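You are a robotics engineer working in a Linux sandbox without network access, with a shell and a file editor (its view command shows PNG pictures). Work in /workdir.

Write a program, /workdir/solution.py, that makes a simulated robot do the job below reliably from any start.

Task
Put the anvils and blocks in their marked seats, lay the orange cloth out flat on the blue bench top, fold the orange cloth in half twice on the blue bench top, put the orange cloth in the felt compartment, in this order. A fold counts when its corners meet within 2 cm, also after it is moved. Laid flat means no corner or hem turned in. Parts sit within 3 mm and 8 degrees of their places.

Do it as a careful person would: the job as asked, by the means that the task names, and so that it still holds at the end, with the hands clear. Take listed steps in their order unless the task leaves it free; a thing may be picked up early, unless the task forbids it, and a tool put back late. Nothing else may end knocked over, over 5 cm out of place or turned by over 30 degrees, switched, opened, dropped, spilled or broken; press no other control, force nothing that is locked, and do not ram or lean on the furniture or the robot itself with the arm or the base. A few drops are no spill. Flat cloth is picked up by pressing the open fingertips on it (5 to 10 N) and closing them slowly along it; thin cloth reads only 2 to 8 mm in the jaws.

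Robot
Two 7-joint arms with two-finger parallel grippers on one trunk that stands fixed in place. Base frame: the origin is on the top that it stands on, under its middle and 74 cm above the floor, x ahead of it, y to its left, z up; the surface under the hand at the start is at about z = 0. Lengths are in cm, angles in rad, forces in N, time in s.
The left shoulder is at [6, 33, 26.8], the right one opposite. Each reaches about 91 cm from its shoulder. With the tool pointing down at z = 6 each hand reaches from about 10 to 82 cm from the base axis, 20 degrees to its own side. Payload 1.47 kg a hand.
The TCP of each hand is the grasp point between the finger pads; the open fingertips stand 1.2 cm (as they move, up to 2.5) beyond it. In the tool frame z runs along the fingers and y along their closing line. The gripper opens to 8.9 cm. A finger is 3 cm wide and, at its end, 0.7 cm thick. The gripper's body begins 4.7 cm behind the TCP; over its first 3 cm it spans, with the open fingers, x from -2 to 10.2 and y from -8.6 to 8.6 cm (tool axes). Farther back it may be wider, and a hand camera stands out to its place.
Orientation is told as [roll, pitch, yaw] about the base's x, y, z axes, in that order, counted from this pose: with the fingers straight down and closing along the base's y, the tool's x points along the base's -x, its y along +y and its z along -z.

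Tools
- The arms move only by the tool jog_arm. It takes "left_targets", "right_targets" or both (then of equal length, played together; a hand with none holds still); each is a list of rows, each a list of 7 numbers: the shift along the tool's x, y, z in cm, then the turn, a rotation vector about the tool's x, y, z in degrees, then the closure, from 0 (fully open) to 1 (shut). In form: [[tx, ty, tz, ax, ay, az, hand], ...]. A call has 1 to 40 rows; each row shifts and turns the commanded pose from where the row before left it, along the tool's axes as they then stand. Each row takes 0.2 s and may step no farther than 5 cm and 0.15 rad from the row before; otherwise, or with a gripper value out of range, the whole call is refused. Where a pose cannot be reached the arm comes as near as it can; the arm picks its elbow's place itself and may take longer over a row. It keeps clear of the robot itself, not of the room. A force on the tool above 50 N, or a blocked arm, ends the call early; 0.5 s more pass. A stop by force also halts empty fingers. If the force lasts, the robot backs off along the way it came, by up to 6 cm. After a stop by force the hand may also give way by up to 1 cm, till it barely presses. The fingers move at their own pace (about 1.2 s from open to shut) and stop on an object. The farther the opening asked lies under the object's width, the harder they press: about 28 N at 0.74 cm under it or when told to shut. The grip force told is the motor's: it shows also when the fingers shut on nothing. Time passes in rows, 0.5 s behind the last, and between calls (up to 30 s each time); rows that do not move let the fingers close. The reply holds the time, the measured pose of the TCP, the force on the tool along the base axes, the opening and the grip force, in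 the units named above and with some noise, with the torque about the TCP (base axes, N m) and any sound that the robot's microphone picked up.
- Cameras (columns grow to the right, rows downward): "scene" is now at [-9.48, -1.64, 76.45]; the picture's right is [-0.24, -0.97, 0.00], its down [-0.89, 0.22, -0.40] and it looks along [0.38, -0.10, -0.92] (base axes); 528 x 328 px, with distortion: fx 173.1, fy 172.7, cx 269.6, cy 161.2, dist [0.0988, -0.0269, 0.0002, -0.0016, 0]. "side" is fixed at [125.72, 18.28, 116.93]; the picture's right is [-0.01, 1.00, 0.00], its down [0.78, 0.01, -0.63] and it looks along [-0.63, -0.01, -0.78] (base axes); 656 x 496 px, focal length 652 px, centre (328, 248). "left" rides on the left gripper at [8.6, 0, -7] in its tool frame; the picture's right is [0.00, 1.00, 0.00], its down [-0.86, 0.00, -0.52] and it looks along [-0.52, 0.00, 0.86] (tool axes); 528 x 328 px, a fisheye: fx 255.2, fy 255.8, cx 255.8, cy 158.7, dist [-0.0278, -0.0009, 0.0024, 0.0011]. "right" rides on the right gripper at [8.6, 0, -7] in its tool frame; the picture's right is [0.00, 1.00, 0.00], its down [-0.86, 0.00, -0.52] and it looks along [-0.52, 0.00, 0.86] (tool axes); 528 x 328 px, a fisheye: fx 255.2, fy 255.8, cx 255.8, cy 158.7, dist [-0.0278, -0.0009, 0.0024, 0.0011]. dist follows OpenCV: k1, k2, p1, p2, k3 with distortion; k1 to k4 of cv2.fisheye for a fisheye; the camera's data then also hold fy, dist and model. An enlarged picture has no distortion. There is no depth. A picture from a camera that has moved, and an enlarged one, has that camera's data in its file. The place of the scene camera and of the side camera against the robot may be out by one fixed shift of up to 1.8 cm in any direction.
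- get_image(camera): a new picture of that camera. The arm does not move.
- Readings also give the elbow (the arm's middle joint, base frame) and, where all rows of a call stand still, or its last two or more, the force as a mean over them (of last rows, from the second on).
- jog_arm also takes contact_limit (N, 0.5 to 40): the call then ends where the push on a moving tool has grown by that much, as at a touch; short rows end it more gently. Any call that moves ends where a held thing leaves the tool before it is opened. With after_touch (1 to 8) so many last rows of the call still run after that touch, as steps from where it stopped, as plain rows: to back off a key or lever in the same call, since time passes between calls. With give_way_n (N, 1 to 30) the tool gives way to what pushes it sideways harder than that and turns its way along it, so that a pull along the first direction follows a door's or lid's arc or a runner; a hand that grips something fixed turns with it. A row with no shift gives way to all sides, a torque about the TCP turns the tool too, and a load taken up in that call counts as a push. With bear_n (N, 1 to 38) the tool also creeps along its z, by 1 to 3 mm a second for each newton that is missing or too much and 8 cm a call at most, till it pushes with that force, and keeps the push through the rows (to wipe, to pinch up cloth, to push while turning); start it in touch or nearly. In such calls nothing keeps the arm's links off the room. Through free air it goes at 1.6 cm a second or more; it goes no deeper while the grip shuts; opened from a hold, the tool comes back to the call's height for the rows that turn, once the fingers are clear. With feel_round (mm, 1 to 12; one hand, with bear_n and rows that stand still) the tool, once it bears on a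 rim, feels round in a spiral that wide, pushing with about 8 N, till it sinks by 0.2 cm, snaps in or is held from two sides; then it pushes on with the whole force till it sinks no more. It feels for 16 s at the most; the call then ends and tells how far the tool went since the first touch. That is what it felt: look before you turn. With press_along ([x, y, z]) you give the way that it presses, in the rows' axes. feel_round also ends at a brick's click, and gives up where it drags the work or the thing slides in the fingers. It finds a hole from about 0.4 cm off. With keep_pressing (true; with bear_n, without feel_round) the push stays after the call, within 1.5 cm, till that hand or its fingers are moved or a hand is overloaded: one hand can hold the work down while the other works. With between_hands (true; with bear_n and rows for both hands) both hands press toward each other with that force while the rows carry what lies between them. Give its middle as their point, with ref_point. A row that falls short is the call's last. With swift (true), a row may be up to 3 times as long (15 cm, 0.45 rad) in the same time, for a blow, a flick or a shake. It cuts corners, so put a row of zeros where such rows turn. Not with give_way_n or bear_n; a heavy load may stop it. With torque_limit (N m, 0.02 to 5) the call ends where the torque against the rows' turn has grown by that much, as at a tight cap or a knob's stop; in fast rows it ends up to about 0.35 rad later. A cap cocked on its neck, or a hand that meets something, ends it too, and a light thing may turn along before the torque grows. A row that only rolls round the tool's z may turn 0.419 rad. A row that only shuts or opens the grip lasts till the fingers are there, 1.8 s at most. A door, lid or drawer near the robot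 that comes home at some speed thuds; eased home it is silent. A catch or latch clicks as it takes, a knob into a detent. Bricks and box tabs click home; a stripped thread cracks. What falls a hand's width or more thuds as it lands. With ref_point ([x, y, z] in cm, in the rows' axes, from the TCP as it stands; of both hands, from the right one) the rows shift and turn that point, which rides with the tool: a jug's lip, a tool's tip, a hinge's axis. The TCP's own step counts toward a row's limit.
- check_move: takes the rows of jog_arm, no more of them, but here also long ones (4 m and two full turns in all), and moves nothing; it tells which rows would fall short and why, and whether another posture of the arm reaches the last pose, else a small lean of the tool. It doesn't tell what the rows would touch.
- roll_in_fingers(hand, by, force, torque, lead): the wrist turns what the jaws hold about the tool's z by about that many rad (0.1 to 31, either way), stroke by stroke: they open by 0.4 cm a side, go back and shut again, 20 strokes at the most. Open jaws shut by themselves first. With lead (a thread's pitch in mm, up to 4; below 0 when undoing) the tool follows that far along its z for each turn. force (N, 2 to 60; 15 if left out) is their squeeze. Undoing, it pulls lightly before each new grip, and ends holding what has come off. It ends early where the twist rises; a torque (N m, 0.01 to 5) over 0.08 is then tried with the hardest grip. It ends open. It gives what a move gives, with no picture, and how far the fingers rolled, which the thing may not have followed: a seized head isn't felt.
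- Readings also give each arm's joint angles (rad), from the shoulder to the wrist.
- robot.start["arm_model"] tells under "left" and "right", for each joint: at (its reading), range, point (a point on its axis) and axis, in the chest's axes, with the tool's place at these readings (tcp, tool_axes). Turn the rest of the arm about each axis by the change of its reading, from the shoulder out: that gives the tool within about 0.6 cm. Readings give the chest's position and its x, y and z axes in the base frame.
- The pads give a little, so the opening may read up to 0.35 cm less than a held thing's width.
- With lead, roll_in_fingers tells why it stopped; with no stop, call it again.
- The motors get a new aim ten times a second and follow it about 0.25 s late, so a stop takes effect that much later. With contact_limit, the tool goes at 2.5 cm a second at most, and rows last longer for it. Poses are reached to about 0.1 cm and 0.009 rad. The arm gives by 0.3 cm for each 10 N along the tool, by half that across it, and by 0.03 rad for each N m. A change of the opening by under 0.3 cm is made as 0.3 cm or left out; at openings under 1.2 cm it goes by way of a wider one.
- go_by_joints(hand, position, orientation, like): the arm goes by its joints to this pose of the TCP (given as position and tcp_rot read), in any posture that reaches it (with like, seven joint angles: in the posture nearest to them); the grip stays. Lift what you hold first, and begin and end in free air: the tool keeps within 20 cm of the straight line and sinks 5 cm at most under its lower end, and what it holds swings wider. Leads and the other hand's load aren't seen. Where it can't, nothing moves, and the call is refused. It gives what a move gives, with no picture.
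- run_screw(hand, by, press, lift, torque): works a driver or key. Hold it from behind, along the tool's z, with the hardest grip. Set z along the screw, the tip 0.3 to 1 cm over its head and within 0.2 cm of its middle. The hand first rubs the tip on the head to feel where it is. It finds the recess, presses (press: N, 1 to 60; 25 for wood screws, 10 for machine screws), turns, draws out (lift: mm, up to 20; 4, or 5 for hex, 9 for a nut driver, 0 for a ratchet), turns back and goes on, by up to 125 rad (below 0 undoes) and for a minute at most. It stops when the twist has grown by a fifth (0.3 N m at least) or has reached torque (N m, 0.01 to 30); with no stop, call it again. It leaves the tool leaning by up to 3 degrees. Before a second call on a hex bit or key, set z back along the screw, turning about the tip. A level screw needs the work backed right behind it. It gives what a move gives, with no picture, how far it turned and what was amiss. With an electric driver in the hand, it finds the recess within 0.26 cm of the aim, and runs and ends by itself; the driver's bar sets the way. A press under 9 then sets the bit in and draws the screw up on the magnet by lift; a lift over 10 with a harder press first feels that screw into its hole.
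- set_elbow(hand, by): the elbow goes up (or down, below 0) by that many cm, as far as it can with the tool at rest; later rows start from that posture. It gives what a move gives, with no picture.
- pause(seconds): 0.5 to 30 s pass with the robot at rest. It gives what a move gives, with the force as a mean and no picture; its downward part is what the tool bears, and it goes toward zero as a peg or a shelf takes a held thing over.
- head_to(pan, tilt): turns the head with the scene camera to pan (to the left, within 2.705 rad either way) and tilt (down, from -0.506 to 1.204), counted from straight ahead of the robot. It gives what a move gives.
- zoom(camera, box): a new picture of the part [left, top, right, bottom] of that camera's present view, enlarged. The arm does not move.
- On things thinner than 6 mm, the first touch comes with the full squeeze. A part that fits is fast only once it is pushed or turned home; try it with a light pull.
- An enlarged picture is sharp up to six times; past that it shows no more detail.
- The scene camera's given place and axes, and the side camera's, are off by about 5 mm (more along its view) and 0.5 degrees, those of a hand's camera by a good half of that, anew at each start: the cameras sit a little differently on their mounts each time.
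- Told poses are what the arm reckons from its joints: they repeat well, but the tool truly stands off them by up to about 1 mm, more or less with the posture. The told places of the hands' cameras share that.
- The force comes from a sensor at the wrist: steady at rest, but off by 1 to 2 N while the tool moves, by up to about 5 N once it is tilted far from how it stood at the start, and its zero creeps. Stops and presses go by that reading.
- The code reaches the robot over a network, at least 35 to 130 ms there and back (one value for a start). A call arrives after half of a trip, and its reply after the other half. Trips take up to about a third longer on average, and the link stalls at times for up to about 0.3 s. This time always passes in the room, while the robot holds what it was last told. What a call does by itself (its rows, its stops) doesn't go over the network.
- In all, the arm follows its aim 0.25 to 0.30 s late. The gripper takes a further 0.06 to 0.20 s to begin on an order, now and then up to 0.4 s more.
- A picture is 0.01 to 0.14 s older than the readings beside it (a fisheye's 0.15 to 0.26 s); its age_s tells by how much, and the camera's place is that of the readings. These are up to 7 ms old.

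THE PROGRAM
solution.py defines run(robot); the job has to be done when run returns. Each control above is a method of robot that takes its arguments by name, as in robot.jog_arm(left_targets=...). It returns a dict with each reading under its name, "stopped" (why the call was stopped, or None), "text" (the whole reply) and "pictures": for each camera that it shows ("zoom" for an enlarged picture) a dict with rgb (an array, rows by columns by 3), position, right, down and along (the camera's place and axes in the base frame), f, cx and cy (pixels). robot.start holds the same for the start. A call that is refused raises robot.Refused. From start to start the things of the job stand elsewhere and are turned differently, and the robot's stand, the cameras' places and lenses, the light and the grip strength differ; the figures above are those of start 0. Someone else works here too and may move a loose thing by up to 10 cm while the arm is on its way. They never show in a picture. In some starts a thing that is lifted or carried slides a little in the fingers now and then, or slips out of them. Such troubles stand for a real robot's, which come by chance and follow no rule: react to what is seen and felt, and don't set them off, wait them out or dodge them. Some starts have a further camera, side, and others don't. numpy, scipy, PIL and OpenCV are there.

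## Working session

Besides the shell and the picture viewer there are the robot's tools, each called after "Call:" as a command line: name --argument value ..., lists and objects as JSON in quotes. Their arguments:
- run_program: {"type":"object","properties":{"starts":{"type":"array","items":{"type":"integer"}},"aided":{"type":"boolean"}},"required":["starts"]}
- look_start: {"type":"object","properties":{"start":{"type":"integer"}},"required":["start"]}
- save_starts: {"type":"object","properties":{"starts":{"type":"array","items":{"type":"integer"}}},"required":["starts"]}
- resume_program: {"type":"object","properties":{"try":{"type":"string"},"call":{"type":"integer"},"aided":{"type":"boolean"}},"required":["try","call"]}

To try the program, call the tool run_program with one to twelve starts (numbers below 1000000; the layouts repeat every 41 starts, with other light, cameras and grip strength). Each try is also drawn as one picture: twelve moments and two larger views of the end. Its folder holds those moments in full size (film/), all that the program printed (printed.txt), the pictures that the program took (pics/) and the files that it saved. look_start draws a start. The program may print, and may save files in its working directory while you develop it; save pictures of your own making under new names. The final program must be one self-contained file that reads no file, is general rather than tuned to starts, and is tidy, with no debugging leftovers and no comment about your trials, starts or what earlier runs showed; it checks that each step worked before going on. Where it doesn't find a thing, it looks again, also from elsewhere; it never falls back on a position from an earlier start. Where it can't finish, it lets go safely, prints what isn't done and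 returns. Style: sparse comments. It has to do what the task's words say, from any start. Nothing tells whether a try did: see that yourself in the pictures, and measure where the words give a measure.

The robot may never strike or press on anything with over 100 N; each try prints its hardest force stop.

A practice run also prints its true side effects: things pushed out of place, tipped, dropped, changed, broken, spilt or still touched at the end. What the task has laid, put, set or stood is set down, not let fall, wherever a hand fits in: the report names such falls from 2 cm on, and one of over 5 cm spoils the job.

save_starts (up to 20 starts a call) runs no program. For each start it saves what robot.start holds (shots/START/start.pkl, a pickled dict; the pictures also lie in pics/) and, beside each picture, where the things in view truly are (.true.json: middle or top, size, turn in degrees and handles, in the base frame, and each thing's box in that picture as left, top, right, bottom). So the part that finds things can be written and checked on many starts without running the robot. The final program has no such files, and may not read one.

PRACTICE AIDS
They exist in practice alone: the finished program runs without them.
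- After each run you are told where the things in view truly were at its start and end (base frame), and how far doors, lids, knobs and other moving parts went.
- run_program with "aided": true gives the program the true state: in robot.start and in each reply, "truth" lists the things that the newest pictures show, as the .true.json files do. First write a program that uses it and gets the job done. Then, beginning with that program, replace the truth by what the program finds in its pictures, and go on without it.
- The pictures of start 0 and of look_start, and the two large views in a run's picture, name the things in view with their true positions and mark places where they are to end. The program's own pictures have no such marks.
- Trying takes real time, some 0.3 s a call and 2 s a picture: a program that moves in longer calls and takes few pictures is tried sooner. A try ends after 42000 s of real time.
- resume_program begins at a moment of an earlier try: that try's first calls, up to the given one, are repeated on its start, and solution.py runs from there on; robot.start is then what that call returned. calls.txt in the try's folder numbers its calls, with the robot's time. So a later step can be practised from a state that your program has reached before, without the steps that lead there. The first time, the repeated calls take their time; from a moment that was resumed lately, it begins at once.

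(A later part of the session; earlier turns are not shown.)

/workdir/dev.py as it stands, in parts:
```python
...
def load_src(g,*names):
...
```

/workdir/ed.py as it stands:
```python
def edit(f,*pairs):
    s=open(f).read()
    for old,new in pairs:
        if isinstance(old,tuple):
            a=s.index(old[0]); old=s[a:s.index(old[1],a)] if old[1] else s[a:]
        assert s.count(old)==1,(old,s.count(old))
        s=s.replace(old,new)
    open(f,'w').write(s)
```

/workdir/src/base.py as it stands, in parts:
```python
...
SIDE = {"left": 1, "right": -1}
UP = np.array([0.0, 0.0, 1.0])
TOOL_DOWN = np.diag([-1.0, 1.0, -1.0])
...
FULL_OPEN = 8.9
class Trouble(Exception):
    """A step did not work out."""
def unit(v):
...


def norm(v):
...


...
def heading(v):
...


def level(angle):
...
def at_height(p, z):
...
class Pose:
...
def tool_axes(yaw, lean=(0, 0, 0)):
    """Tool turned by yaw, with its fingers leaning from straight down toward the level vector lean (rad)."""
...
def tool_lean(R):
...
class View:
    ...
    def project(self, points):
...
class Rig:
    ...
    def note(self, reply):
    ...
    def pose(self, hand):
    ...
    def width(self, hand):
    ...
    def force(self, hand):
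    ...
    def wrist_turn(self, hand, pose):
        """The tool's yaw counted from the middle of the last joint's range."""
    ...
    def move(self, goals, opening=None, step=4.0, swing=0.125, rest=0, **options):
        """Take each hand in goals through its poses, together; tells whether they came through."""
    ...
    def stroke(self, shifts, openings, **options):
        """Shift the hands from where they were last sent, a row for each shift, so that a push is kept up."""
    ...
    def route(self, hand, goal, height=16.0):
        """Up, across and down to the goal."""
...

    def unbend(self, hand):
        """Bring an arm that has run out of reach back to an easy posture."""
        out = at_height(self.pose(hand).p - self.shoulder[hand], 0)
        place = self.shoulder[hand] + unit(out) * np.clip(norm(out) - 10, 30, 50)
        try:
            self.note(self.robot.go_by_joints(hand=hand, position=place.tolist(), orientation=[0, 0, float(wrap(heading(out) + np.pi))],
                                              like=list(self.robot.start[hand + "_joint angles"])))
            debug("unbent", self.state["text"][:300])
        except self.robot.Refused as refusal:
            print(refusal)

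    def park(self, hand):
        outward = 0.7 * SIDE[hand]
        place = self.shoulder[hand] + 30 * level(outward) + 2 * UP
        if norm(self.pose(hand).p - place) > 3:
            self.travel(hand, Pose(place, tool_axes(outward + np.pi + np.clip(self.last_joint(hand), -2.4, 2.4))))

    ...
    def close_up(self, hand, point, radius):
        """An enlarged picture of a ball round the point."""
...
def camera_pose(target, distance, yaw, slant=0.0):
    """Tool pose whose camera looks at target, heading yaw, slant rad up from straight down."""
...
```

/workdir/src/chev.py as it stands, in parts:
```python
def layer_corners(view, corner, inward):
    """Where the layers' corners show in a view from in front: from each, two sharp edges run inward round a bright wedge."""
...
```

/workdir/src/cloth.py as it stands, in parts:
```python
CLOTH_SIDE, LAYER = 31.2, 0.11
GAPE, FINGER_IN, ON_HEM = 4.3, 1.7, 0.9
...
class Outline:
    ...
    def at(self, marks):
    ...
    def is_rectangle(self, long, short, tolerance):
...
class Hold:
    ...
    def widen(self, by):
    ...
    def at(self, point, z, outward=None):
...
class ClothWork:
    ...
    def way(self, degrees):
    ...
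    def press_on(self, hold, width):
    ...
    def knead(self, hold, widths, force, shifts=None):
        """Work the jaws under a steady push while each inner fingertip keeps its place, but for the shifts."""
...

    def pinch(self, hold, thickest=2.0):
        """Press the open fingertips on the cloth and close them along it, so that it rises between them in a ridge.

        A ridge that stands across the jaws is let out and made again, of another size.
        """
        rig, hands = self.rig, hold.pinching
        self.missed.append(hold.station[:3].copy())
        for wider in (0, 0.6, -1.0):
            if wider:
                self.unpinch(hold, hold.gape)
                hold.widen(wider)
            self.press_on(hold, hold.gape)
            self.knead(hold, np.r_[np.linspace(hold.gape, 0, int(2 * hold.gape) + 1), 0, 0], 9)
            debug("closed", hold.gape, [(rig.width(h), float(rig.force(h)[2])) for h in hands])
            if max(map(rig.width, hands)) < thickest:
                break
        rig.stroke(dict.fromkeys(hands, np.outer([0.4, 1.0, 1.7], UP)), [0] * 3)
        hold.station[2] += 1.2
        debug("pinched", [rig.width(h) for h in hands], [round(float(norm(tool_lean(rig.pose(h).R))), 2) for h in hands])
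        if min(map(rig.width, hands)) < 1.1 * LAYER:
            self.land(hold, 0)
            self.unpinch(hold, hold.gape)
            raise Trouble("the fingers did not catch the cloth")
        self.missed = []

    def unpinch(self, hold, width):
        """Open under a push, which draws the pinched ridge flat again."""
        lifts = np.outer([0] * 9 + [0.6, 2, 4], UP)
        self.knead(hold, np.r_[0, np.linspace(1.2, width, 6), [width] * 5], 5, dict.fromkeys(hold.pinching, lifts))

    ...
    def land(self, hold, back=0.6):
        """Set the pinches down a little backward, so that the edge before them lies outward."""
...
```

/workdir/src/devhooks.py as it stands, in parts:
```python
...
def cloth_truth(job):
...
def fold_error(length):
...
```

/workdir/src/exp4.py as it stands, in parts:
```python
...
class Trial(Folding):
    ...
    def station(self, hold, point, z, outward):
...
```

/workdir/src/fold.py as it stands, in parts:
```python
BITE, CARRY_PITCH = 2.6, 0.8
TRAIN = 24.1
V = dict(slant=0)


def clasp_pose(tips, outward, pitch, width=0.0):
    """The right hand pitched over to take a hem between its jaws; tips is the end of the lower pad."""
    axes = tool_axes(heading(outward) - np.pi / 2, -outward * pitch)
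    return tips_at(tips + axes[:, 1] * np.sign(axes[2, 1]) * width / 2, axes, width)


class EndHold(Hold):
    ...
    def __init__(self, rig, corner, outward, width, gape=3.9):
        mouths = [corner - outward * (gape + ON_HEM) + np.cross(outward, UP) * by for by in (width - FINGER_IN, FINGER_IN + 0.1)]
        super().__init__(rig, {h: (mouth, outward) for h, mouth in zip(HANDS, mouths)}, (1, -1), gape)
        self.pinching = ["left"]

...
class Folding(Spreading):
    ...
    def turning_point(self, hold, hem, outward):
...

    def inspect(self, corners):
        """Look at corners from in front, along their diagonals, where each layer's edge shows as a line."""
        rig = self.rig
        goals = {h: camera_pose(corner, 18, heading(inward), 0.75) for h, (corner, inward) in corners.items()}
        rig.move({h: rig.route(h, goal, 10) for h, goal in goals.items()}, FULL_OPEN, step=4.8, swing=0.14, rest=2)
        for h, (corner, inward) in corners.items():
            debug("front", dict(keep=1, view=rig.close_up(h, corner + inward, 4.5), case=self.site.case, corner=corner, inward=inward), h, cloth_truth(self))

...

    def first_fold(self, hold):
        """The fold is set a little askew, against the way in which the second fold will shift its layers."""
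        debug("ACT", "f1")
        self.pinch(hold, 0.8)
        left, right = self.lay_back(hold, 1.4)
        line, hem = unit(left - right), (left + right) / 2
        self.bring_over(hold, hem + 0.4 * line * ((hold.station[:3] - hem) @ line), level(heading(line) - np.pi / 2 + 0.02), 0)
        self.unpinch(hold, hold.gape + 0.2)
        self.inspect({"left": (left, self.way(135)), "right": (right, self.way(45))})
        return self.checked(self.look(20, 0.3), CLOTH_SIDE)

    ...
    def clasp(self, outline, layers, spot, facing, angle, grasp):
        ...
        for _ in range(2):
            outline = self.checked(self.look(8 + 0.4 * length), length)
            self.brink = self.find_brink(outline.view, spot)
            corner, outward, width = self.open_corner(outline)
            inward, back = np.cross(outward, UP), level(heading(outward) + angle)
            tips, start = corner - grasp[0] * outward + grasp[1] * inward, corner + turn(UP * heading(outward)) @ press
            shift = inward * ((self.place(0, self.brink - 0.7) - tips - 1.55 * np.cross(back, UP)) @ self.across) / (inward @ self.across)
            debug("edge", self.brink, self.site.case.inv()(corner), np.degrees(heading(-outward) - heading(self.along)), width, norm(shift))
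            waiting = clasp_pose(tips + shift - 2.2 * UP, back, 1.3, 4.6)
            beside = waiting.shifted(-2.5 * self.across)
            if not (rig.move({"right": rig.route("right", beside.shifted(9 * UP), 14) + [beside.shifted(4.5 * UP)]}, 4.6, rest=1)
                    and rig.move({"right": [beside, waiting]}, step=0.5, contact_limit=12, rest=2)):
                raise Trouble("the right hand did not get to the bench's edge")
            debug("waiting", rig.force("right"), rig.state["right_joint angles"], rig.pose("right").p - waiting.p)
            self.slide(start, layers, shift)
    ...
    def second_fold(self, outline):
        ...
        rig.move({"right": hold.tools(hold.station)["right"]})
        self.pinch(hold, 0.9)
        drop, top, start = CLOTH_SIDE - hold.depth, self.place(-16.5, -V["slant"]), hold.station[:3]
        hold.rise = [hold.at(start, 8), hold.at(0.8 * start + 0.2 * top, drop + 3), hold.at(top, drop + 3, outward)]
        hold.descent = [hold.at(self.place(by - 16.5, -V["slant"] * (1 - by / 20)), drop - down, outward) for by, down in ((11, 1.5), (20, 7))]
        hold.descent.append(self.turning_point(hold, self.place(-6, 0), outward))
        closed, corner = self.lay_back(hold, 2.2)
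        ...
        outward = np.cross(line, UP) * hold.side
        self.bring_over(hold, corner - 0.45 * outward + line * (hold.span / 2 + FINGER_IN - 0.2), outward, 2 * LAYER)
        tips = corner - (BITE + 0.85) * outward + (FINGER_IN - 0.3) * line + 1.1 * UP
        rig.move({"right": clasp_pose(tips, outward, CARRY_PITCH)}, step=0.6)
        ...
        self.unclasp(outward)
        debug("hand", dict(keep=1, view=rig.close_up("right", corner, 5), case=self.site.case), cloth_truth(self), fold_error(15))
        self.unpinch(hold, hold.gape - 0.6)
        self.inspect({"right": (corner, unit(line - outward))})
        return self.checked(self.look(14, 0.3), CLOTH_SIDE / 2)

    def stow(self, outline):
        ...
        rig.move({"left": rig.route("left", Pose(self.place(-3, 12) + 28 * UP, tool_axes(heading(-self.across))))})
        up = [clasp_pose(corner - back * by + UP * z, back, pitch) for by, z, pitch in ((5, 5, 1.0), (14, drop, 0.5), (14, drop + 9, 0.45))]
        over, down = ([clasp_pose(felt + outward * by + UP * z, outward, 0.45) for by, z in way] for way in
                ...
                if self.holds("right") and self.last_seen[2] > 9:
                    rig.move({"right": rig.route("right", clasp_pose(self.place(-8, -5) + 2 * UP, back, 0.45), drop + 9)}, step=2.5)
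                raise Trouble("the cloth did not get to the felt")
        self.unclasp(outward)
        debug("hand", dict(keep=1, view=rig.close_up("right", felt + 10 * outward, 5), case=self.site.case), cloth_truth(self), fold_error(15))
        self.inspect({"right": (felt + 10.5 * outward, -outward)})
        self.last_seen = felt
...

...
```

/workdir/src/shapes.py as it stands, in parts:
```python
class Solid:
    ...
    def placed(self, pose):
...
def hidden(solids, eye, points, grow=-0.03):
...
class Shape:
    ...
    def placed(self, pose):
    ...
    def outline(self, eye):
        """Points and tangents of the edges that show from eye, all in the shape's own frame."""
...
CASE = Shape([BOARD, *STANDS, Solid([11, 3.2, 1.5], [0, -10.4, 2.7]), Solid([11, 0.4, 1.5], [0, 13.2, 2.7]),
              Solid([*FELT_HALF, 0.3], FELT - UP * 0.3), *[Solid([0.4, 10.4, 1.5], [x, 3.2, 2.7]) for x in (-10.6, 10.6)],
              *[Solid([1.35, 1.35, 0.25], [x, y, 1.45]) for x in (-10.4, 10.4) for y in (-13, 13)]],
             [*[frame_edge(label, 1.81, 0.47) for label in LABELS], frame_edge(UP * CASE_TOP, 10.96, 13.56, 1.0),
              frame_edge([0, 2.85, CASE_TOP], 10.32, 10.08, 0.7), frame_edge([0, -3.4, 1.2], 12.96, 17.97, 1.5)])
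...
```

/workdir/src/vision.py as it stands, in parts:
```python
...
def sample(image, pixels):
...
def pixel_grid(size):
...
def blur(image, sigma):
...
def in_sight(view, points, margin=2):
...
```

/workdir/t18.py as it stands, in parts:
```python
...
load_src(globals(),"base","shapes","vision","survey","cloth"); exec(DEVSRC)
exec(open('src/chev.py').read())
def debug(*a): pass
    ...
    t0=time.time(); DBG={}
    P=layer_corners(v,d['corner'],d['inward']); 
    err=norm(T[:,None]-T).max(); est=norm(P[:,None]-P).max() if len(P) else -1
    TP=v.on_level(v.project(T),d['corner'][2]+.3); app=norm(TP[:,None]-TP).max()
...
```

View /workdir/pics/m.png

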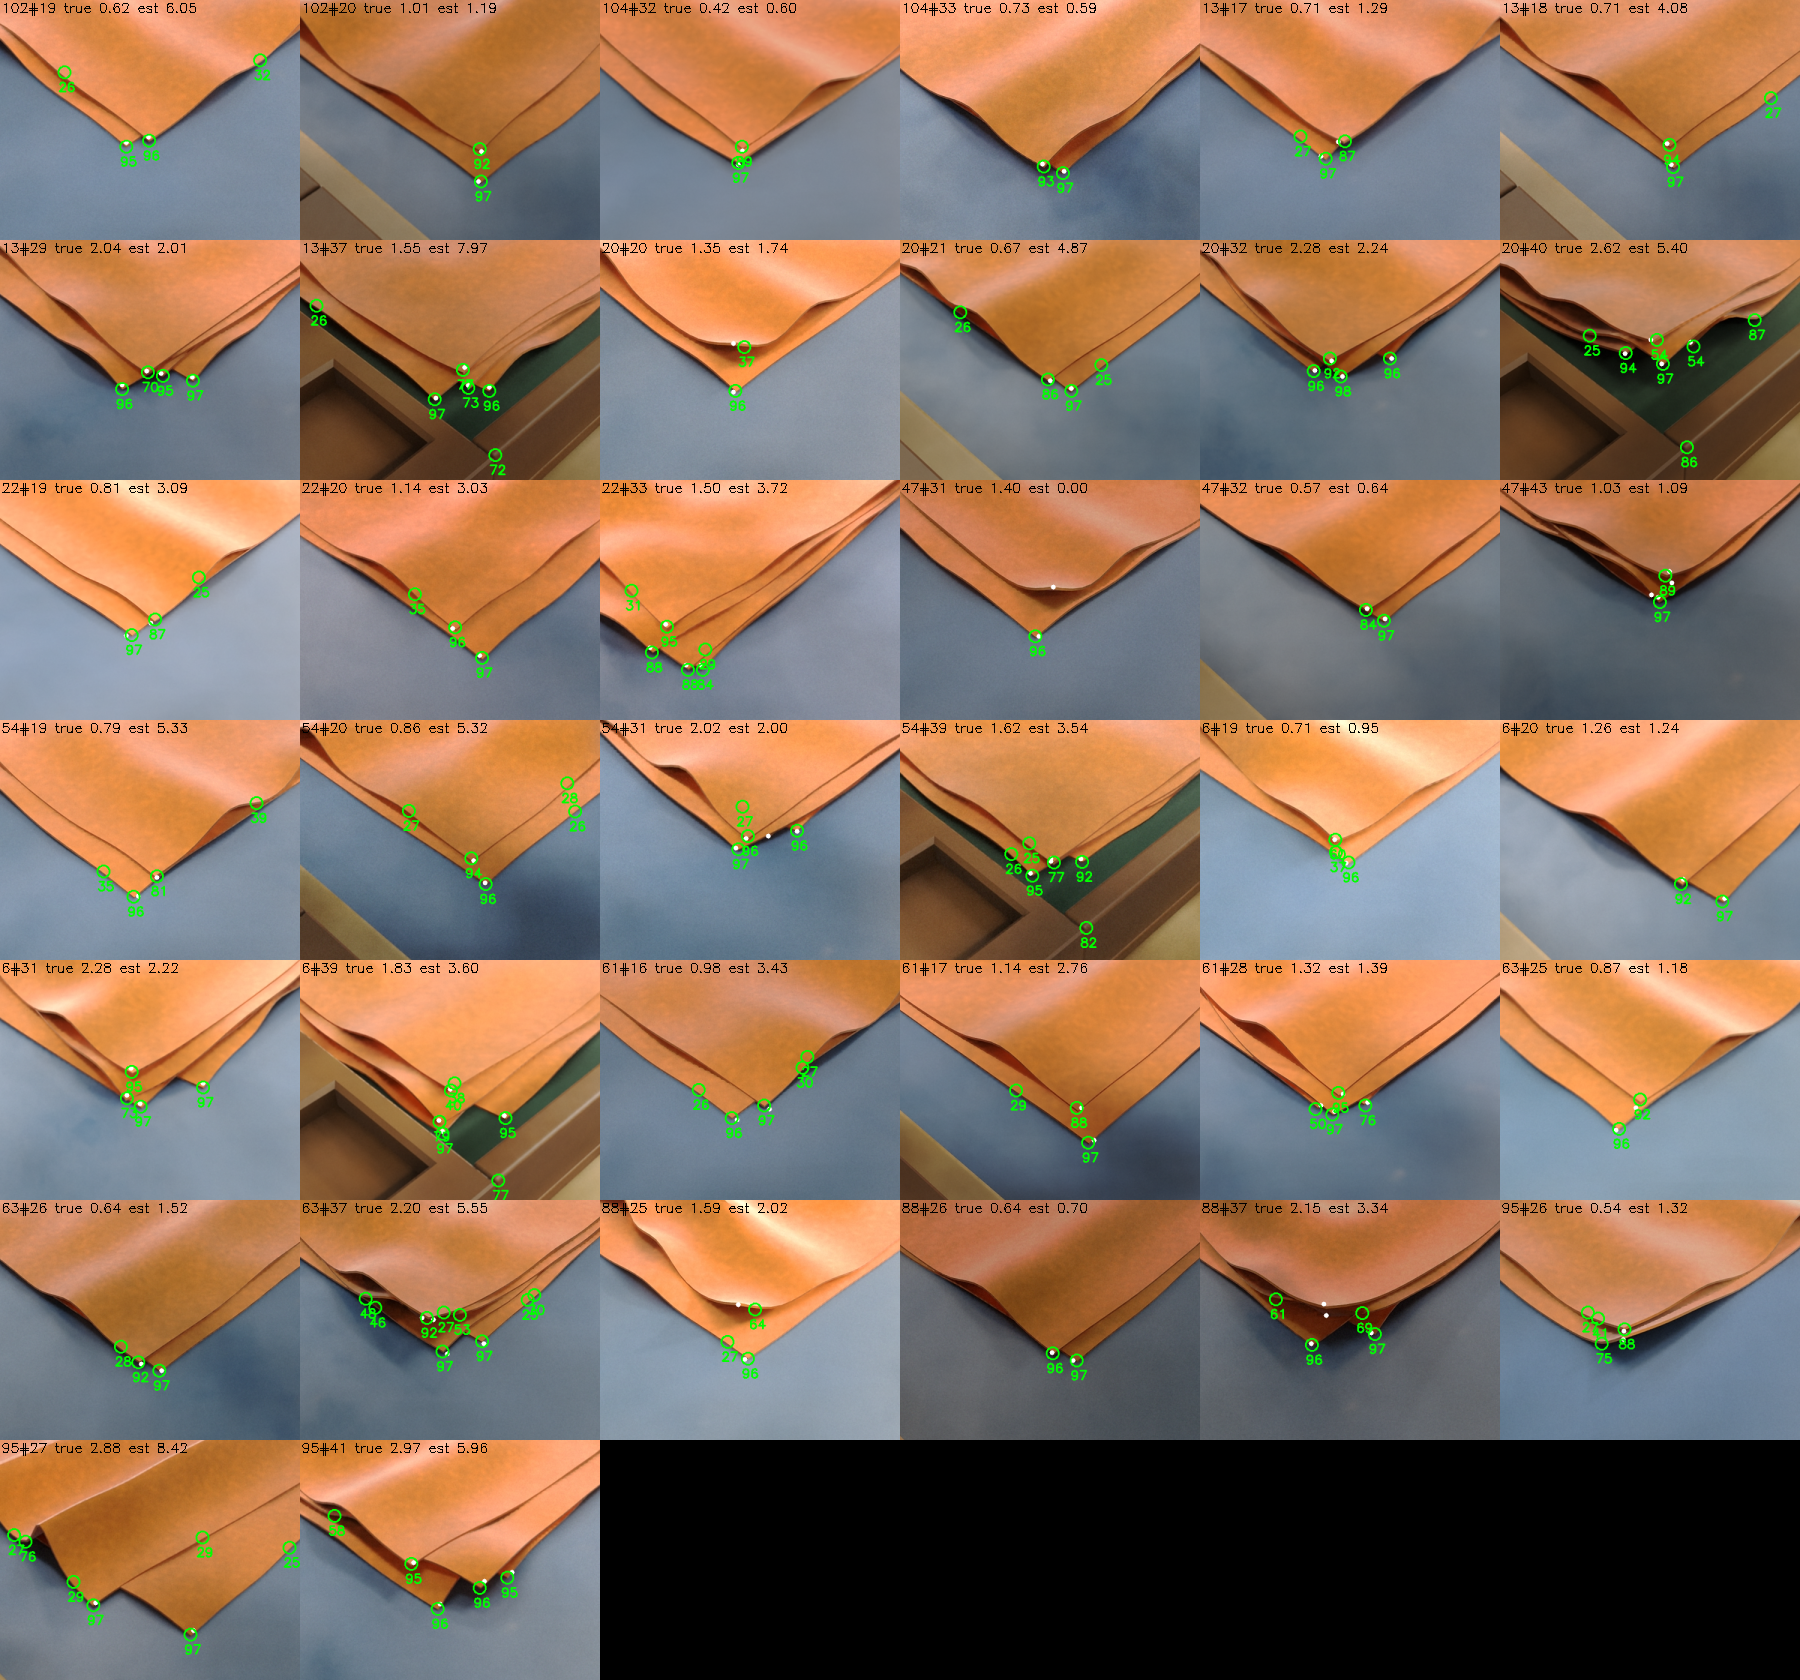

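```bash
cd /workdir; python - <<'E'
from ed import edit
edit('src/base.py',
 (("    def unbend(self, hand):","    def park(self"),
 '''    def repose(self, hand, pose):
        """Go to the pose by the joints, into the posture with the elbow up."""
        like = [-SIDE[hand] * heading(pose.p - self.shoulder[hand]), 0.3, 0, 2, 0, 1.2, SIDE[hand] * self.wrist_turn(hand, pose)]
        try:
            self.note(self.robot.go_by_joints(hand=hand, position=pose.p.tolist(), like=list(map(float, like)),
                                              orientation=Rotation.from_matrix(pose.R @ TOOL_DOWN).as_euler("xyz").tolist()))
            debug("reposed", hand, self.state[hand + "_joint angles"], self.state["stopped"])
        except self.robot.Refused as refusal:
            print(refusal)

    def unbend(self, hand):
        """Bring an arm that has run out of reach back to an easy place."""
        out = at_height(self.pose(hand).p - self.shoulder[hand], 0)
        self.repose(hand, Pose(self.shoulder[hand] + unit(out) * np.clip(norm(out) - 10, 30, 50), tool_axes(heading(out) + np.pi)))

'''))
edit('src/cloth.py',
 (("    def pinch(self, hold","    def unpinch("),
 '''    def pinch(self, hold, thickest=2.0, thinnest=0.0):
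        """Press the open fingertips on the cloth and close them along it, so that it rises between them in a ridge.

        A ridge that stands across the jaws, or lacks a layer, is let out and made again, of another size.
        """
        rig, hands = self.rig, hold.pinching
        self.missed.append(hold.station[:3].copy())
        for wider in (0.6, -1.0, None):
            self.press_on(hold, hold.gape)
            self.knead(hold, np.r_[np.linspace(hold.gape, 0, int(2 * hold.gape) + 1), 0, 0], 9)
            debug("closed", hold.gape, [(rig.width(h), float(rig.force(h)[2])) for h in hands])
            if max(map(rig.width, hands)) < thickest or not wider:
                rig.stroke(dict.fromkeys(hands, np.outer([0.4, 1.0, 1.7], UP)), [0] * 3)
                hold.station[2] += 1.2
                debug("pinched", [rig.width(h) for h in hands], [round(float(norm(tool_lean(rig.pose(h).R))), 2) for h in hands])
                if min(map(rig.width, hands)) > max(thinnest if wider else 0, 1.1 * LAYER):
                    self.missed = []
                    return
                self.land(hold, 0)
                wider = thinnest and wider
            self.unpinch(hold, hold.gape)
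            if not wider:
                raise Trouble("the fingers did not catch the cloth")
            hold.widen(wider)

'''))
edit('src/fold.py',
 ("V = dict(slant=0)\n",""),
 ("def clasp_pose(",'''def layer_corners(view, corner, inward, screens):
    """Where corners of cloth show in a view from in front, the clearest first: two sharp edges run inward round a bright wedge."""
    grid, angles = pixel_grid([220, 220]), np.radians(np.arange(-30, 31, 7.5))
    places = corner + 0.3 * UP + (grid * 0.04 - 3.2) @ [level(heading(inward) + s * np.pi / 4) for s in (-1, 1)]
    red, _, blue = np.moveaxis(sample(blur(view.rgb, 0.9), view.project(places)), -1, 0)
    tone = np.log(red + 40) - 0.3 * np.log(blue + 40)
    slope, legs = np.dstack([cv2.Scharr(tone, -1, *d) / 32 for d in ((1, 0), (0, 1))]), {}
    for order, angle in product((1, -1), angles):
        along, across = level(angle)[:2][::order], level(angle + np.pi / 2)[:2][::order]
        rise = np.float32(slope @ across)
        edge = rise - 1.5 * np.abs(slope @ along) - np.max([sample(rise, grid + across * s) for s in (-2.5, 2.5)], 0).clip(0)
        edge = cv2.dilate(np.float32(np.clip(edge / 0.025, 0, 1)), np.ones((2, 2)))
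        ahead, behind = (np.mean([sample(edge, grid + along * s) for s in steps], 0) for steps in (range(2, 9), range(-9, -3)))
        legs[order, angle] = ahead - 0.3 * behind
    score = blur(np.max([np.minimum(legs[1, a], legs[-1, b]) for a, b in product(angles, repeat=2) if -0.7 < a + b < 0.45], 0), 1)
    on_cloth = np.roll(red - blue, (-4, -4), (0, 1)) > 0.3 * np.percentile(red - blue, 90)
    peaks = (score == ndimage.maximum_filter(score, 13)) & (score > 0.55) & on_cloth
    found = places[peaks][np.argsort(-score[peaks])]
    return found[in_sight(view, found, 12) & ~hidden(screens, view.pose.p, found, -0.15)]


def clasp_pose('''),
 ("(width - FINGER_IN, FINGER_IN + 0.1)","(width - FINGER_IN + 0.5, FINGER_IN + 0.1)"),
 (("    def inspect(self","    def first_fold("),
 '''    def inspect(self, stacks):
        """Make sure that corners meet; a stack is its place, its number of corners, its diagonal and the heading of the view."""
        rig = self.rig
        goals = {h: camera_pose(place, 18, heading(self.way(sight)), 0.75) for h, (place, _, _, sight) in stacks.items()}
        rig.move({h: rig.route(h, goal, 8) for h, goal in goals.items()}, FULL_OPEN, step=4.8, swing=0.14, rest=2)
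        spreads = []
        for h, (place, count, diagonal, _) in stacks.items():
            view = rig.close_up(h, place + self.way(diagonal), 4.5)
            corners = layer_corners(view, place, self.way(diagonal), self.obstacles)[:count]
            spreads.append(norm(corners[:, None] - corners).max() if len(corners) else np.inf)
            debug("front", dict(keep=1, view=view, case=self.site.case, corner=place, inward=self.way(diagonal)), h, len(corners), "SPREAD", float(spreads[-1]), fold_error(15 if max(s[1] for s in stacks.values()) > 2 else 31), cloth_truth(self))
        if max(spreads) > 1.93:
            raise Trouble("the cloth's corners do not meet")

    def checked(self, outline, length):
        debug("FOLDED", fold_error(length))
        if not outline.is_rectangle(length, CLOTH_SIDE / 2, 2.2) or abs(outline.share * 2 * CLOTH_SIDE / length - 0.98) > 0.1:
            raise Trouble("the cloth's layers do not lie evenly")
        return outline

'''),
 ("hem + 0.4 * line * ((hold.station[:3] - hem) @ line)","hem + 0.4 * line * (1 + (hold.station[:3] - hem) @ line)"),
 ('{"left": (left, self.way(135)), "right": (right, self.way(45))}','{"left": (left, 2, 135, 135), "right": (right, 2, 45, 45)}'),
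 ("""            waiting = clasp_pose(""","""            if rig.pose("right").p[2] > 15 and abs(rig.state["right_joint angles"][2]) > 0.3:
                rig.repose("right", rig.pose("right"))
            waiting = clasp_pose("""),
 ("self.pinch(hold, 0.9)","self.pinch(hold, 0.9, 1.65 * LAYER)"),
 ('-V["slant"]), hold.station','-2.5), hold.station'),
 ("""[hold.at(self.place(by - 16.5, -V["slant"] * (1 - by / 20)), drop - down, outward) for by, down in ((11, 1.5), (20, 7))]
        hold.descent.append(self.turning_point(hold, self.place(-6, 0), outward))""",
  """[hold.at(self.place(-5.5, -1.1), drop - 1.5, outward), hold.at(self.place(3.5, 0), drop - 7, outward),
                        self.turning_point(hold, self.place(-6, 0), outward)]"""),
 ("(hold.span / 2 + FINGER_IN - 0.2), outward, 2 * LAYER)","(hold.span / 2 + FINGER_IN - 0.75), unit(outward - 0.1 * line), 2 * LAYER)"),
 ("(BITE + 0.85) * outward + (FINGER_IN - 0.3) * line","(BITE + 1.2) * outward + (FINGER_IN - 0.85) * line"),
 ("""        debug("hand", dict(keep=1, view=rig.close_up("right", corner, 5), case=self.site.case), cloth_truth(self), fold_error(15))
""",""),
 ('{"right": (corner, unit(line - outward))}','{"left": (closed, 2, -45, -78), "right": (corner, 4, 45, 45)}'),
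 ("((5, 5, 1.0), (14, drop, 0.5), (14, drop + 9, 0.45))]","((5, 5, 1.0), (10, 14, 0.6))]\n        up.append(clasp_pose(self.place(-9, -13) + UP * (drop + 9), self.way(255), 0.45))"),
 ("+ 2 * UP, back, 0.45), drop + 9)}","+ 2 * UP, back, 0.45), self.last_seen[2])}"),
 ("""        debug("hand", dict(keep=1, view=rig.close_up("right", felt + 10 * outward, 5), case=self.site.case), cloth_truth(self), fold_error(15))
""",""),
 ('{"right": (felt + 10.5 * outward, -outward)}','{"right": (felt + 10.5 * outward, 4, 135, 135)}'))
edit('t18.py',("exec(open('src/chev.py').read())","load_src(globals(),'spread','fold')"),("layer_corners(v,d['corner'],d['inward']); ","layer_corners(v,d['corner'],d['inward'],CASE.placed(d['case']))[:len(T) or 2]; DBG['sc']=np.arange(9)/100"),
 ("    err=norm(T[:,None]-T).max();","    T=T if len(T) else d['corner'][None]\n    err=norm(T[:,None]-T).max();"))
E
rm src/chev.py; python t18.py 33; grep -h -B1 FOLDED runs/033_start*/log.txt | grep look | cut -d' ' -f5-13 | awk '$1<300' | tr '\n' ';'; echo; cat src/parts.py
```

```text
0.24709415435791016
0.42 0.50 0.60 2/2 104#32; 0.54 0.33 0.84 2/2 95#26; 0.57 0.63 0.64 2/2 47#32; 0.62 0.62 0.66 2/2 102#19; 0.64 0.66 0.71 2/2 63#26; 0.64 0.66 0.70 2/2 88#26; 0.67 0.66 0.78 2/2 20#21; 0.71 0.95 0.95 2/2 6#19; 0.71 0.79 0.82 2/2 13#18; 0.71 0.74 0.84 2/2 13#17; 0.73 0.65 0.59 2/2 104#33; 0.79 0.84 0.96 2/2 54#19; 0.81 0.85 0.88 2/2 22#19; 0.86 0.93 1.06 2/2 54#20; 0.87 0.92 1.18 2/2 63#25; 0.98 0.97 1.00 2/2 61#16; 1.01 1.08 1.19 2/2 102#20; 1.03 1.13 1.09 2/4 47#43; 1.14 1.21 1.30 2/2 61#17; 1.14 1.19 1.31 2/2 22#20; 1.26 1.27 1.24 2/2 6#20; 1.32 1.30 0.97 3/4 61#28; 1.35 1.93 0.00 1/2 20#20; 1.40 1.97 0.00 1/2 47#31; 1.50 1.80 1.87 4/4 22#33; 1.55 1.53 1.53 4/4 13#37; 1.59 2.24 2.02 2/2 88#25; 1.62 1.59 1.54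 3/4 54#39; 1.83 1.79 1.79 3/4 6#39; 2.02 2.00 1.96 3/4 54#31; 2.04 2.01 2.01 4/4 13#29; 2.15 1.88 3.34 4/4 88#37; 2.20 2.22 2.02 3/4 63#37; 2.28 2.25 2.24 4/4 20#32; 2.28 2.25 2.22 4/4 6#31; 2.62 1.98 4.19 3/4 20#40; 2.88 2.84 2.83 2/2 95#27; 2.97 2.88 2.83 4/4 95#41
248.79 [[14.4, 16.1, 16.2, 14.6], [0.3, 1.3, 0.2, 0.2],;249.84 [[14.4, 16.1, 16.1, 14.7], [0.3, 1.2, 0.2, 0.2],;253.45 [[15.6, 15.3, 15.2, 16.2], [0.2, 0.3, 0.7, 0.7],;247.98 [[15.2, 16.0, 16.2, 14.4], [0.2, 0.6, 0.2, 0.2],;251.29 [[15.5, 16.0, 16.2, 14.5], [0.5, 0.5, 0.2, 0.3],;253.56 [[15.6, 15.0, 16.2, 16.0], [0.2, 0.6, 0.8, 0.3],;251.62 [[15.5, 15.1, 16.4, 15.4], [0.7, 0.3, 0.2, 0.1],;254.34 [[15.5, 15.3, 16.3, 15.5], [0.7, 0.3, 0.3, 0.2],;251.56 [[16.3, 15.8, 15.9, 14.3], [0.5, 0.3, 0.2, 0.1],;243.44 [[14.9, 16.2, 16.4, 13.8], [0.3, 0.6, 0.2, 0.2],;246.42 [[15.4, 15.8, 16.4, 14.0], [0.5, 0.3, 0.2, 0.2],;245.52 [[14.6, 14.8, 15.6, 16.0], [0.3, 0.4, 0.7, 0.3],;254.75 [[14.2, 16.3, 15.7, 15.3], [0.2, 1.1, 0.3, 0.4],;257.19 [[14.4, 16.3, 15.8, 15.3], [0.3, 1.0, 0.3, 0.3],;262.00 [[15.9, 13.8, 16.5, 15.3], [0.7, 0.3, 1.5, 0.3],;255.19 [[15.4, 15.9, 15.7, 14.9], [0.4, 0.7, 0.3, 0.2],;257.23 [[15.5, 16.0, 15.7, 15.0], [0.5, 0.7, 0.2, 0.2],;249.70 [[14.9, 16.0, 16.2, 15.3], [0.2, 0.5, 0.2, 0.3],;251.46 [[15.3, 15.8, 16.3, 15.2], [0.4, 0.3, 0.3, 0.2],;250.82 [[15.7, 16.1, 16.3, 14.3], [0.1, 0.3, 0.4, 0.2],;255.19 [[16.2, 15.9, 16.3, 14.5], [0.6, 0.4, 0.4, 0.2],;251.75 [[15.8, 15.3, 15.1, 14.7], [0.9, 0.8, 0.3, 0.3],;254.22 [[15.8, 15.3, 15.3, 14.8], [0.9, 0.9, 0.5, 0.3],;


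def shoulder_height(name):
    """The level, in a part's own frame, that is flush with the case's top when it is seated."""
    return CASE_TOP - SEATS[name][2]


def grasps(name):
    """Ways to hold a part: the tool's pose in the part's frame, the width, and the share of its side under the pads."""
    body = SHAPES[name].solids[0]
    low, high = shoulder_height(name), body.pose.p[2] + body.half[2]
    side = np.stack(np.meshgrid(np.linspace(-1, 1, 7) * (0.3 if body.round else 1.3), 0, np.linspace(low, high, 9)), -1)
    for pitch in np.radians(np.arange(-180, 180, 7.5)):
        R = turn([0, pitch, 0]) @ TOOL_DOWN
        corner = 1.55 * abs(np.sin(pitch))
        for x in np.arange(-1.5, 1.6, 0.3):
            tips = Pose([x, 0, low + corner + 0.14 if abs(pitch) < 1.6 else high - corner - 0.25], R)
            on_pad = tips.inv()(side)
            cover = np.mean((np.abs(on_pad[..., 0]) < 1.45) & (on_pad[..., 2] < 0)) - 0.03 * abs(x)
            if cover > 0.35 and (abs(x) < 0.7 or corner > 0.3):
                for spin in spins(24 if body.round else 4, 2 * np.pi):
                    width = 2 * (body.half[0] if body.round else np.abs(spin[:, 1]) @ body.half)
                    yield Pose(R=spin) @ tips_at(tips.p, R, width), round(width, 1), cover


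def awkwardness(R):
    return (np.pi - tilt_of(R)) ** 2 + 2 * min(R[2, 0], 0) ** 2 + 2 * R[2, 1] ** 2


class Seating:
    """Puts the anvils and the blocks in their seats."""

    def __init__(self, site):
        self.site, self.rig = site, site.rig
        self.parts, self.seated, self.doubted, self.failed = {}, {}, {}, []
        self.take_in(site.measure("right", site.views_of_parts))

    def take_in(self, views):
        site, self.views = self.site, views
        site.views += views[::2]
        site.bench = Bench(site.views, site.case)
        seated = {name: site.case @ pose for name, pose in self.seated.items()}
        self.parts = find_parts(views, site.case, site.bench, list(SHAPES), seated)
        debug("found", self, views)

    def search(self, name, last_seen):
        spots = [self.site.case([u, v, 2]) for u, v in ((1, -12), (20, -14), (-14, -12), (5, 8))]
        for middle in ([] if last_seen is None else [at_height(last_seen + spots[0], 4) / 2]) + spots:
            views = self.site.views_of_parts(middle=middle)
            self.site.refit("right", views)
            self.take_in(views)
            if name in self.parts:
                return
        raise Trouble(f"the {name} was not found")

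    def obstacles(self, name):
        others = [s for other, pose in self.parts.items() if other != name for s in SHAPES[other].placed(pose)]
        return CASE.placed(self.site.case) + others

    def note_if_seated(self, name, pose, case):
        local = case.inv() @ pose
        turned = 0 if SHAPES[name] is FLAT_ANVIL else wrap(2 * heading(local.R[:, 0])) / 2
        debug("seat error", name, local.p - SEATS[name], np.degrees([tilt_of(local.R), turned]))
        if norm(local.p - SEATS[name]) < 0.26 and max(tilt_of(local.R), abs(turned)) < np.radians(5):
            self.seated[name] = local
        return name in self.seated

    def at_rest(self, name, pose):
        """The measured pose, set right by what the part stands in or on."""
        shape, case = SHAPES[name], self.site.case
        upright = turn(UP * heading(pose.R[:, 0]))
        for stand in STANDS:
            place = case(stand.pose([0, 0, stand.half[2] - shoulder_height(name)]))
            if shape is not BLOCK and norm(pose.p - place) < 0.6 and tilt_of(pose.R) < 0.2:
                return Pose(place, upright)
        if shape is BLOCK and tilt_of(pose.R) < 0.08:
            pose = Pose(pose.p, upright)
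        rises = [z for z in np.arange(-0.2, 0.45, 0.04) if gap(CASE.placed(case), pose(shape.points) + UP * z) > 0.01]
        return pose.shifted(UP * rises[0]) if rises and rises[0] > -0.2 else pose

    def free_felt(self, name):
        spots = self.site.case(FELT + np.array([[0, 0, 0], [5, 0, 0], [-5, 0, 0], [0, 5, 0]]))
        return max(spots, key=lambda spot: min([7] + [norm(p.p - spot) for n, p in self.parts.items() if n != name]))

    def goals(self, name):
        """Lists of poses to take the part to, best first: its seat, else the felt, to be gripped anew there."""
        shape, case = SHAPES[name], self.site.case
        ways = {FLAT_ANVIL: 6, VEE_ANVIL: 2, BLOCK: 1}[shape]
        yield [case @ Pose(SEATS[name], spin) for spin in spins(ways, 2 * np.pi)]
        for tilt in (0, 90) if shape is BLOCK else (0, 68, 90):
            if tilt == 0 or np.radians(tilt + 10) < tilt_of(self.parts[name].R):
                R = turn([0, np.radians(tilt), 0])
                yield [Pose(self.free_felt(name) - UP * (shape.points @ R[2]).min(), spin @ R) for spin in spins(8, 2 * np.pi)]

    def options(self, name, goals):
        rig, holds, options = self.rig, [], []
        for grasp, width, cover in grasps(name):
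            pick = self.parts[name] @ grasp
            if max(pick.R[2, 2], (goals[0].R @ grasp.R)[2, 2]) < -0.47 and abs(pick.R[2, 1]) < 0.6:
                repeats = sum(norm(pick.p - f.p) < 2 and np.trace(pick.R.T @ f.R) > 2.7 for f in self.failed)
                cost = awkwardness(pick.R) + 1.6 * awkwardness(goals[0].R @ grasp.R) - 1.5 * cover + repeats
                holds.append((cost, grasp, pick, width))
        for cost, grasp, pick, width in sorted(holds, key=lambda hold: hold[0])[:1000]:
            for goal, hand in product(goals, HANDS):
                place = goal @ grasp
                twists = [rig.wrist_turn(hand, pose) for pose in (pick, place)]
                spans = [norm((pose([0, 0, -25]) - rig.shoulder[hand])[:2]) for pose in (pick, place)]
                if max(map(abs, twists)) < 2.75 and 13 < min(spans) and max(spans) < 72:
                    strain = (0.04 * abs(twists[0] - twists[1]) + 0.2 * sum(max(abs(t) - 2.2, 0) for t in twists)
                              + 0.05 * sum(max(24 - s, s - 64, 0) for s in spans) + 0.5 * (hand == "left"))
                    options.append((cost + strain, hand, pick, place, width, goal))
        return sorted(options, key=lambda option: option[0])

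    def plan(self, name):
        """The easiest free way to take the part on: hand, tool pose, width, opening and the part's goal."""
        rig, obstacles, skins, rooms = self.rig, self.obstacles(name) + ROBOT_FEET, {}, {}

        def room(pose, width, rise=0.0):
            if width not in skins:
                skins[width] = gripper_points(width)
            if (pose, width, rise) not in rooms:
                rooms[pose, width, rise] = gap(obstacles, withdrawn(pose, rise)(skins[width]))
            return rooms[pose, width, rise]

        for goals in self.goals(name):
            options, beyond = self.options(name, goals), []
            for spare, margin in ((2.0, 0.13), (1.2, 0.1), (0.7, 0.03)):
                for cost, hand, pick, place, width, goal in options:
                    if spare > 1 and cost > options[0][0] + 1.6 / spare:
                        break
                    if any(room(pick, width + w, z) < margin for w, z in ((0, 0), (spare + 0.3, 0), (spare / 2, 0), (spare, 1.5))):
                        continue
                    if any(room(place, width + w, z) < m for w, z, m in ((0, 0, 0.03), (1.1, 0, 0.03), (1.1, 0.5, 0.25))):
                        continue
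                    if any(h == hand and np.trace(a.T @ pick.R) + np.trace(b.T @ place.R) > 5.75 for h, a, b in beyond):
                        continue
                    rig.park(OTHER[hand])
                    if rig.reaches(hand, rig.route(hand, pick) + [pick.shifted(UP * 7), place.shifted(UP * 4), place]):
                        debug("plan", name, hand, cost, options[0][0], spare, len(options), np.degrees(np.pi - np.array([tilt_of(pick.R), tilt_of(place.R)])), width, self.site.case.inv()(goal.p))
                        return hand, pick, width, width + spare, goal
                    beyond.append((hand, pick.R, place.R))
        raise Trouble(f"there is no free way to grip the {name}")

    def confirm(self, name, hand):
        """Look at the part from close by; it may have been moved since it was found."""
        shape, pose, screens = SHAPES[name], self.parts[name], self.obstacles(name)
        view = self.rig.close_up(hand, pose.p, 4.5)
        seen, agreement = fit_pose([view], shape, pose, screens)
        debug("confirm", name, view, pose, seen, agreement)
        again = name in self.doubted and norm(self.doubted[name] - pose.p) < 0.4
        if agreement < (0.2 if again else 0.4) or norm(np.cross(seen.p - pose.p, unit(pose.p - view.pose.p))) > 0.5:
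            self.doubted[name] = pose.p
            raise Trouble(f"the {name} is no longer where it was")
        return self.at_rest(name, fit_pose([view] + self.views, shape, pose, screens, slack=[0.01] + [0.1] * len(self.views))[0])

    def pick_up(self, name, hand, pick, width, opening):
        """Grip the part; gives its pose in the tool's frame."""
        rig = self.rig
        rig.travel(hand, withdrawn(pick, 5.5), FULL_OPEN - 1)
        pose = self.confirm(name, hand)
        pick = pick.shifted(pose.p - self.parts[name].p)
        self.failed.append(pick)
        rig.move({hand: withdrawn(pick, 4.5)}, opening, rest=2)
        rig.move({hand: pick}, step=0.45, contact_limit=6)
        if norm(rig.pose(hand).p - pick.p) > 0.35:
            raise Trouble(f"the fingers did not get round the {name}")
        rig.grip(hand, width - 1.0, rows=6, rest=2)
        debug("gripped", name, rig.width(hand), width, rig.force(hand))
        if abs(rig.width(hand) - width + 0.15) > 0.4:
            raise Trouble(f"the {name} is not properly in the fingers")
        held = rig.pose(hand).inv() @ pose
        squeezed = (pick.inv() @ self.parts[name]).R[1] if SHAPES[name] is BLOCK else unit(held.R[1] * [1, 1, 0])
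        return Pose(held.p * [1, 0, 1], turn(np.cross(held.R @ squeezed, [0, 1, 0])) @ held.R)

    def carry(self, name, hand, held, goal):
        rig, obstacles = self.rig, self.obstacles(name)
        width, here, there = rig.width(hand), rig.pose(hand), goal @ held.inv()
        points = np.vstack([gripper_points(width), held(SHAPES[name].points)])
        for height in np.arange(max(here.p[2] + 2.8, there.p[2]), 25, 0.5):
            route = [Pose(at_height(end.p, height), end.R) for end in (here, here, there, there)]
            if all(gap(obstacles, pose(points)) > 1.2 for leg in rig.path(hand, route, 1.5, 0.15)[1:] for pose in leg):
                break
        arrived = rig.move({hand: [here.shifted(UP * z) for z in (0.3, 0.9, 1.8)] + route + [there]}, step=2.5, swing=0.11, rest=2)
        if not arrived or rig.width(hand) < width - 0.45:
            raise Trouble(f"the {name} did not stay in the fingers")

    def look_at_seat(self, name, hand, pose):
        """A close picture of the part at its seat, and the case's pose as that picture shows it."""
        view = self.rig.close_up(hand, pose.p, 7.5)
        screens = self.obstacles(name)[len(CASE.solids):] + SHAPES[name].placed(pose)
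        case, agreement = fit_pose([view], SEAT_ROW, self.site.case, screens, freedom=np.eye(6)[[0, 1, 2, 5]])
        debug("seat row", name, view, self.site.case, case, agreement)
        return view, case if agreement > 0.55 else None

    def aim(self, name, hand, held, goal):
        """See how the part sits in the fingers; gives that and the goal, both as the camera has them."""
        shape, tool = SHAPES[name], self.rig.pose(hand)
        pose = tool @ held
        view, case = self.look_at_seat(name, hand, pose)
        if case is None:
            return held, None
        axes = [tool.R[:, 1]] + [pose.R[:, 2]] * (shape is VEE_ANVIL)
        freedom = np.vstack([np.eye(6)[:3], *[np.pad(axis, (3, 0)) for axis in axes]])
        seen, agreement = fit_pose([view], shape, pose, freedom=freedom)
        if agreement < SURE:
            guesses = [Pose(pose.p - UP * drop + tool.R[:, 0] * aside, turn(axes[0] * swing) @ pose.R)
                       for drop in (0, 0.5, 1.0) for aside in (-0.4, 0, 0.4) for swing in (-0.2, 0, 0.2)]
            seen, agreement = max((fit_pose([view], shape, g, freedom=freedom) for g in guesses), key=lambda fit: fit[1])
        debug("in hand", name, view, pose, seen, agreement)
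        if agreement < 0.35:
            return held, goal
        return tool.inv() @ seen, case @ self.site.case.inv() @ goal

    def lower(self, hand, target):
        """Straight down until the part bears; gives how far above the target the tool has stopped."""
        here = self.rig.pose(hand)
        self.rig.move({hand: Pose(at_height(here.p, target.p[2] - 0.25), here.R)}, step=0.25, contact_limit=10)
        debug("lowered", self.rig.pose(hand).p - target.p, self.rig.force(hand), self.rig.width(hand))
        return self.rig.pose(hand).p[2] - target.p[2]

    def ease_in(self, hand, radius):
        """Small circles under a light push, so that the seat's chamfer guides the part in."""
        here = self.rig.pose(hand)
        circles = [here.shifted(level(4 * np.pi * s) * radius - UP * 0.4 * min(2 * s, 1)) for s in np.arange(1, 17) / 16]
        self.rig.move({hand: circles + [here.shifted(-UP * 0.4)]}, rest=2)
        debug("eased", self.rig.pose(hand).p - here.p, self.rig.force(hand))

    def insert(self, name, hand, held, goal):
        rig = self.rig
        depth = shoulder_height(name) - SHAPES[name].foot
        self.carry(name, hand, held, goal.shifted(UP * (depth + 0.9)))
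        for attempt in range(3):
            held, seat = self.aim(name, hand, held, goal)
            if seat is None:
                break
            target = seat @ held.inv()
            above = target.shifted(UP * (depth + 0.4))
            correction = norm((above.p - rig.pose(hand).p)[:2]) + 4 * norm(rotvec(above.R.T @ rig.pose(hand).R))
            rig.move({hand: above}, step=0.5, swing=0.05, rest=3)
            if correction > 0.7 and attempt == 0:
                continue
            left = self.lower(hand, target)
            for radius in (0.14, 0.24):
                if left > 0.3:
                    self.ease_in(hand, radius)
                    left = self.lower(hand, target)
            if not self.holds(hand):
                raise Trouble(f"the {name} did not stay in the fingers")
            if left < 0.45 * depth:
                return
            rig.move({hand: rig.pose(hand).shifted(UP * (depth + 0.8 - left))}, step=0.5, rest=2)
        self.set_down(name, hand, held, Pose(self.free_felt(name) - UP * SHAPES[name].foot, goal.R))
        self.let_go(hand)
        raise Trouble(f"the {name} did not go into its seat")

    def set_down(self, name, hand, held, goal):
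        self.carry(name, hand, held, goal.shifted(UP * 1.2))
        self.lower(hand, goal @ held.inv())

    def holds(self, hand):
        return self.rig.width(hand) > self.rig.opening[hand] + 0.4

    def let_go(self, hand):
        rig = self.rig
        if self.holds(hand):
            rig.grip(hand, rig.width(hand) + 1.2, rows=6, rest=2)
        rig.move({hand: [withdrawn(rig.pose(hand), z) for z in (0.3, 1.0, 4.0)]}, step=1.5, rest=2)

    def transfer(self, name):
        rig = self.rig
        self.parts[name] = self.at_rest(name, self.parts[name])
        hand, pick, width, opening, goal = self.plan(name)
        final = norm(goal.p - self.site.case(SEATS[name])) < 1
        try:
            held = self.pick_up(name, hand, pick, width, opening)
            (self.insert if final else self.set_down)(name, hand, held, goal)
        except Trouble:
            if self.holds(hand):
                rig.move({hand: Pose(at_height(rig.pose(hand).p, 2), rig.pose(hand).R)}, step=0.4, contact_limit=5)
            raise
        finally:
            self.let_go(hand)
        self.failed.pop()
        self.parts[name] = goal
        if final:
            rig.grip(hand, FULL_OPEN - 1)
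            self.check_seat(name, hand, goal)

    def check_seat(self, name, hand, goal):
        """One picture tells little about distance, so a small miss along the line of sight is let pass."""
        view, case = self.look_at_seat(name, hand, goal)
        if case:
            goal = case @ self.site.case.inv() @ goal
            seen, agreement = fit_pose([view], SHAPES[name], goal, self.obstacles(name))
            debug("seated", name, view, goal, seen, agreement)
            sight = unit(goal.p - view.pose.p)
            if agreement > SURE:
                self.note_if_seated(name, seen.shifted(sight * np.clip((goal.p - seen.p) @ sight, -0.4, 0.4)), case)

    def run(self):
        tries, last_seen = dict.fromkeys(SHAPES, 0), {}
        while len(self.seated) < len(SHAPES):
            name = min((n for n in SHAPES if n not in self.seated), key=lambda n: tries[n] // 3)
            if tries[name] >= 9:
                raise Trouble("not seated: " + ", ".join(n for n in SHAPES if n not in self.seated))
            tries[name] += 1
            try:
                if name not in self.parts:
                    self.search(name, last_seen.get(name))
                if not self.note_if_seated(name, self.parts[name], self.site.case):
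                    self.transfer(name)
            except Trouble as trouble:
                print(trouble)
                debug("TROUBLE", str(trouble))
            if name in self.parts and name not in self.seated:
                last_seen[name] = self.parts.pop(name).p


def withdrawn(tool, distance):
    """The tool raised in the plane of its pads."""
    return tool.shifted(unit(UP - tool.R[:, 1] * tool.R[2, 1]) * distance)
```

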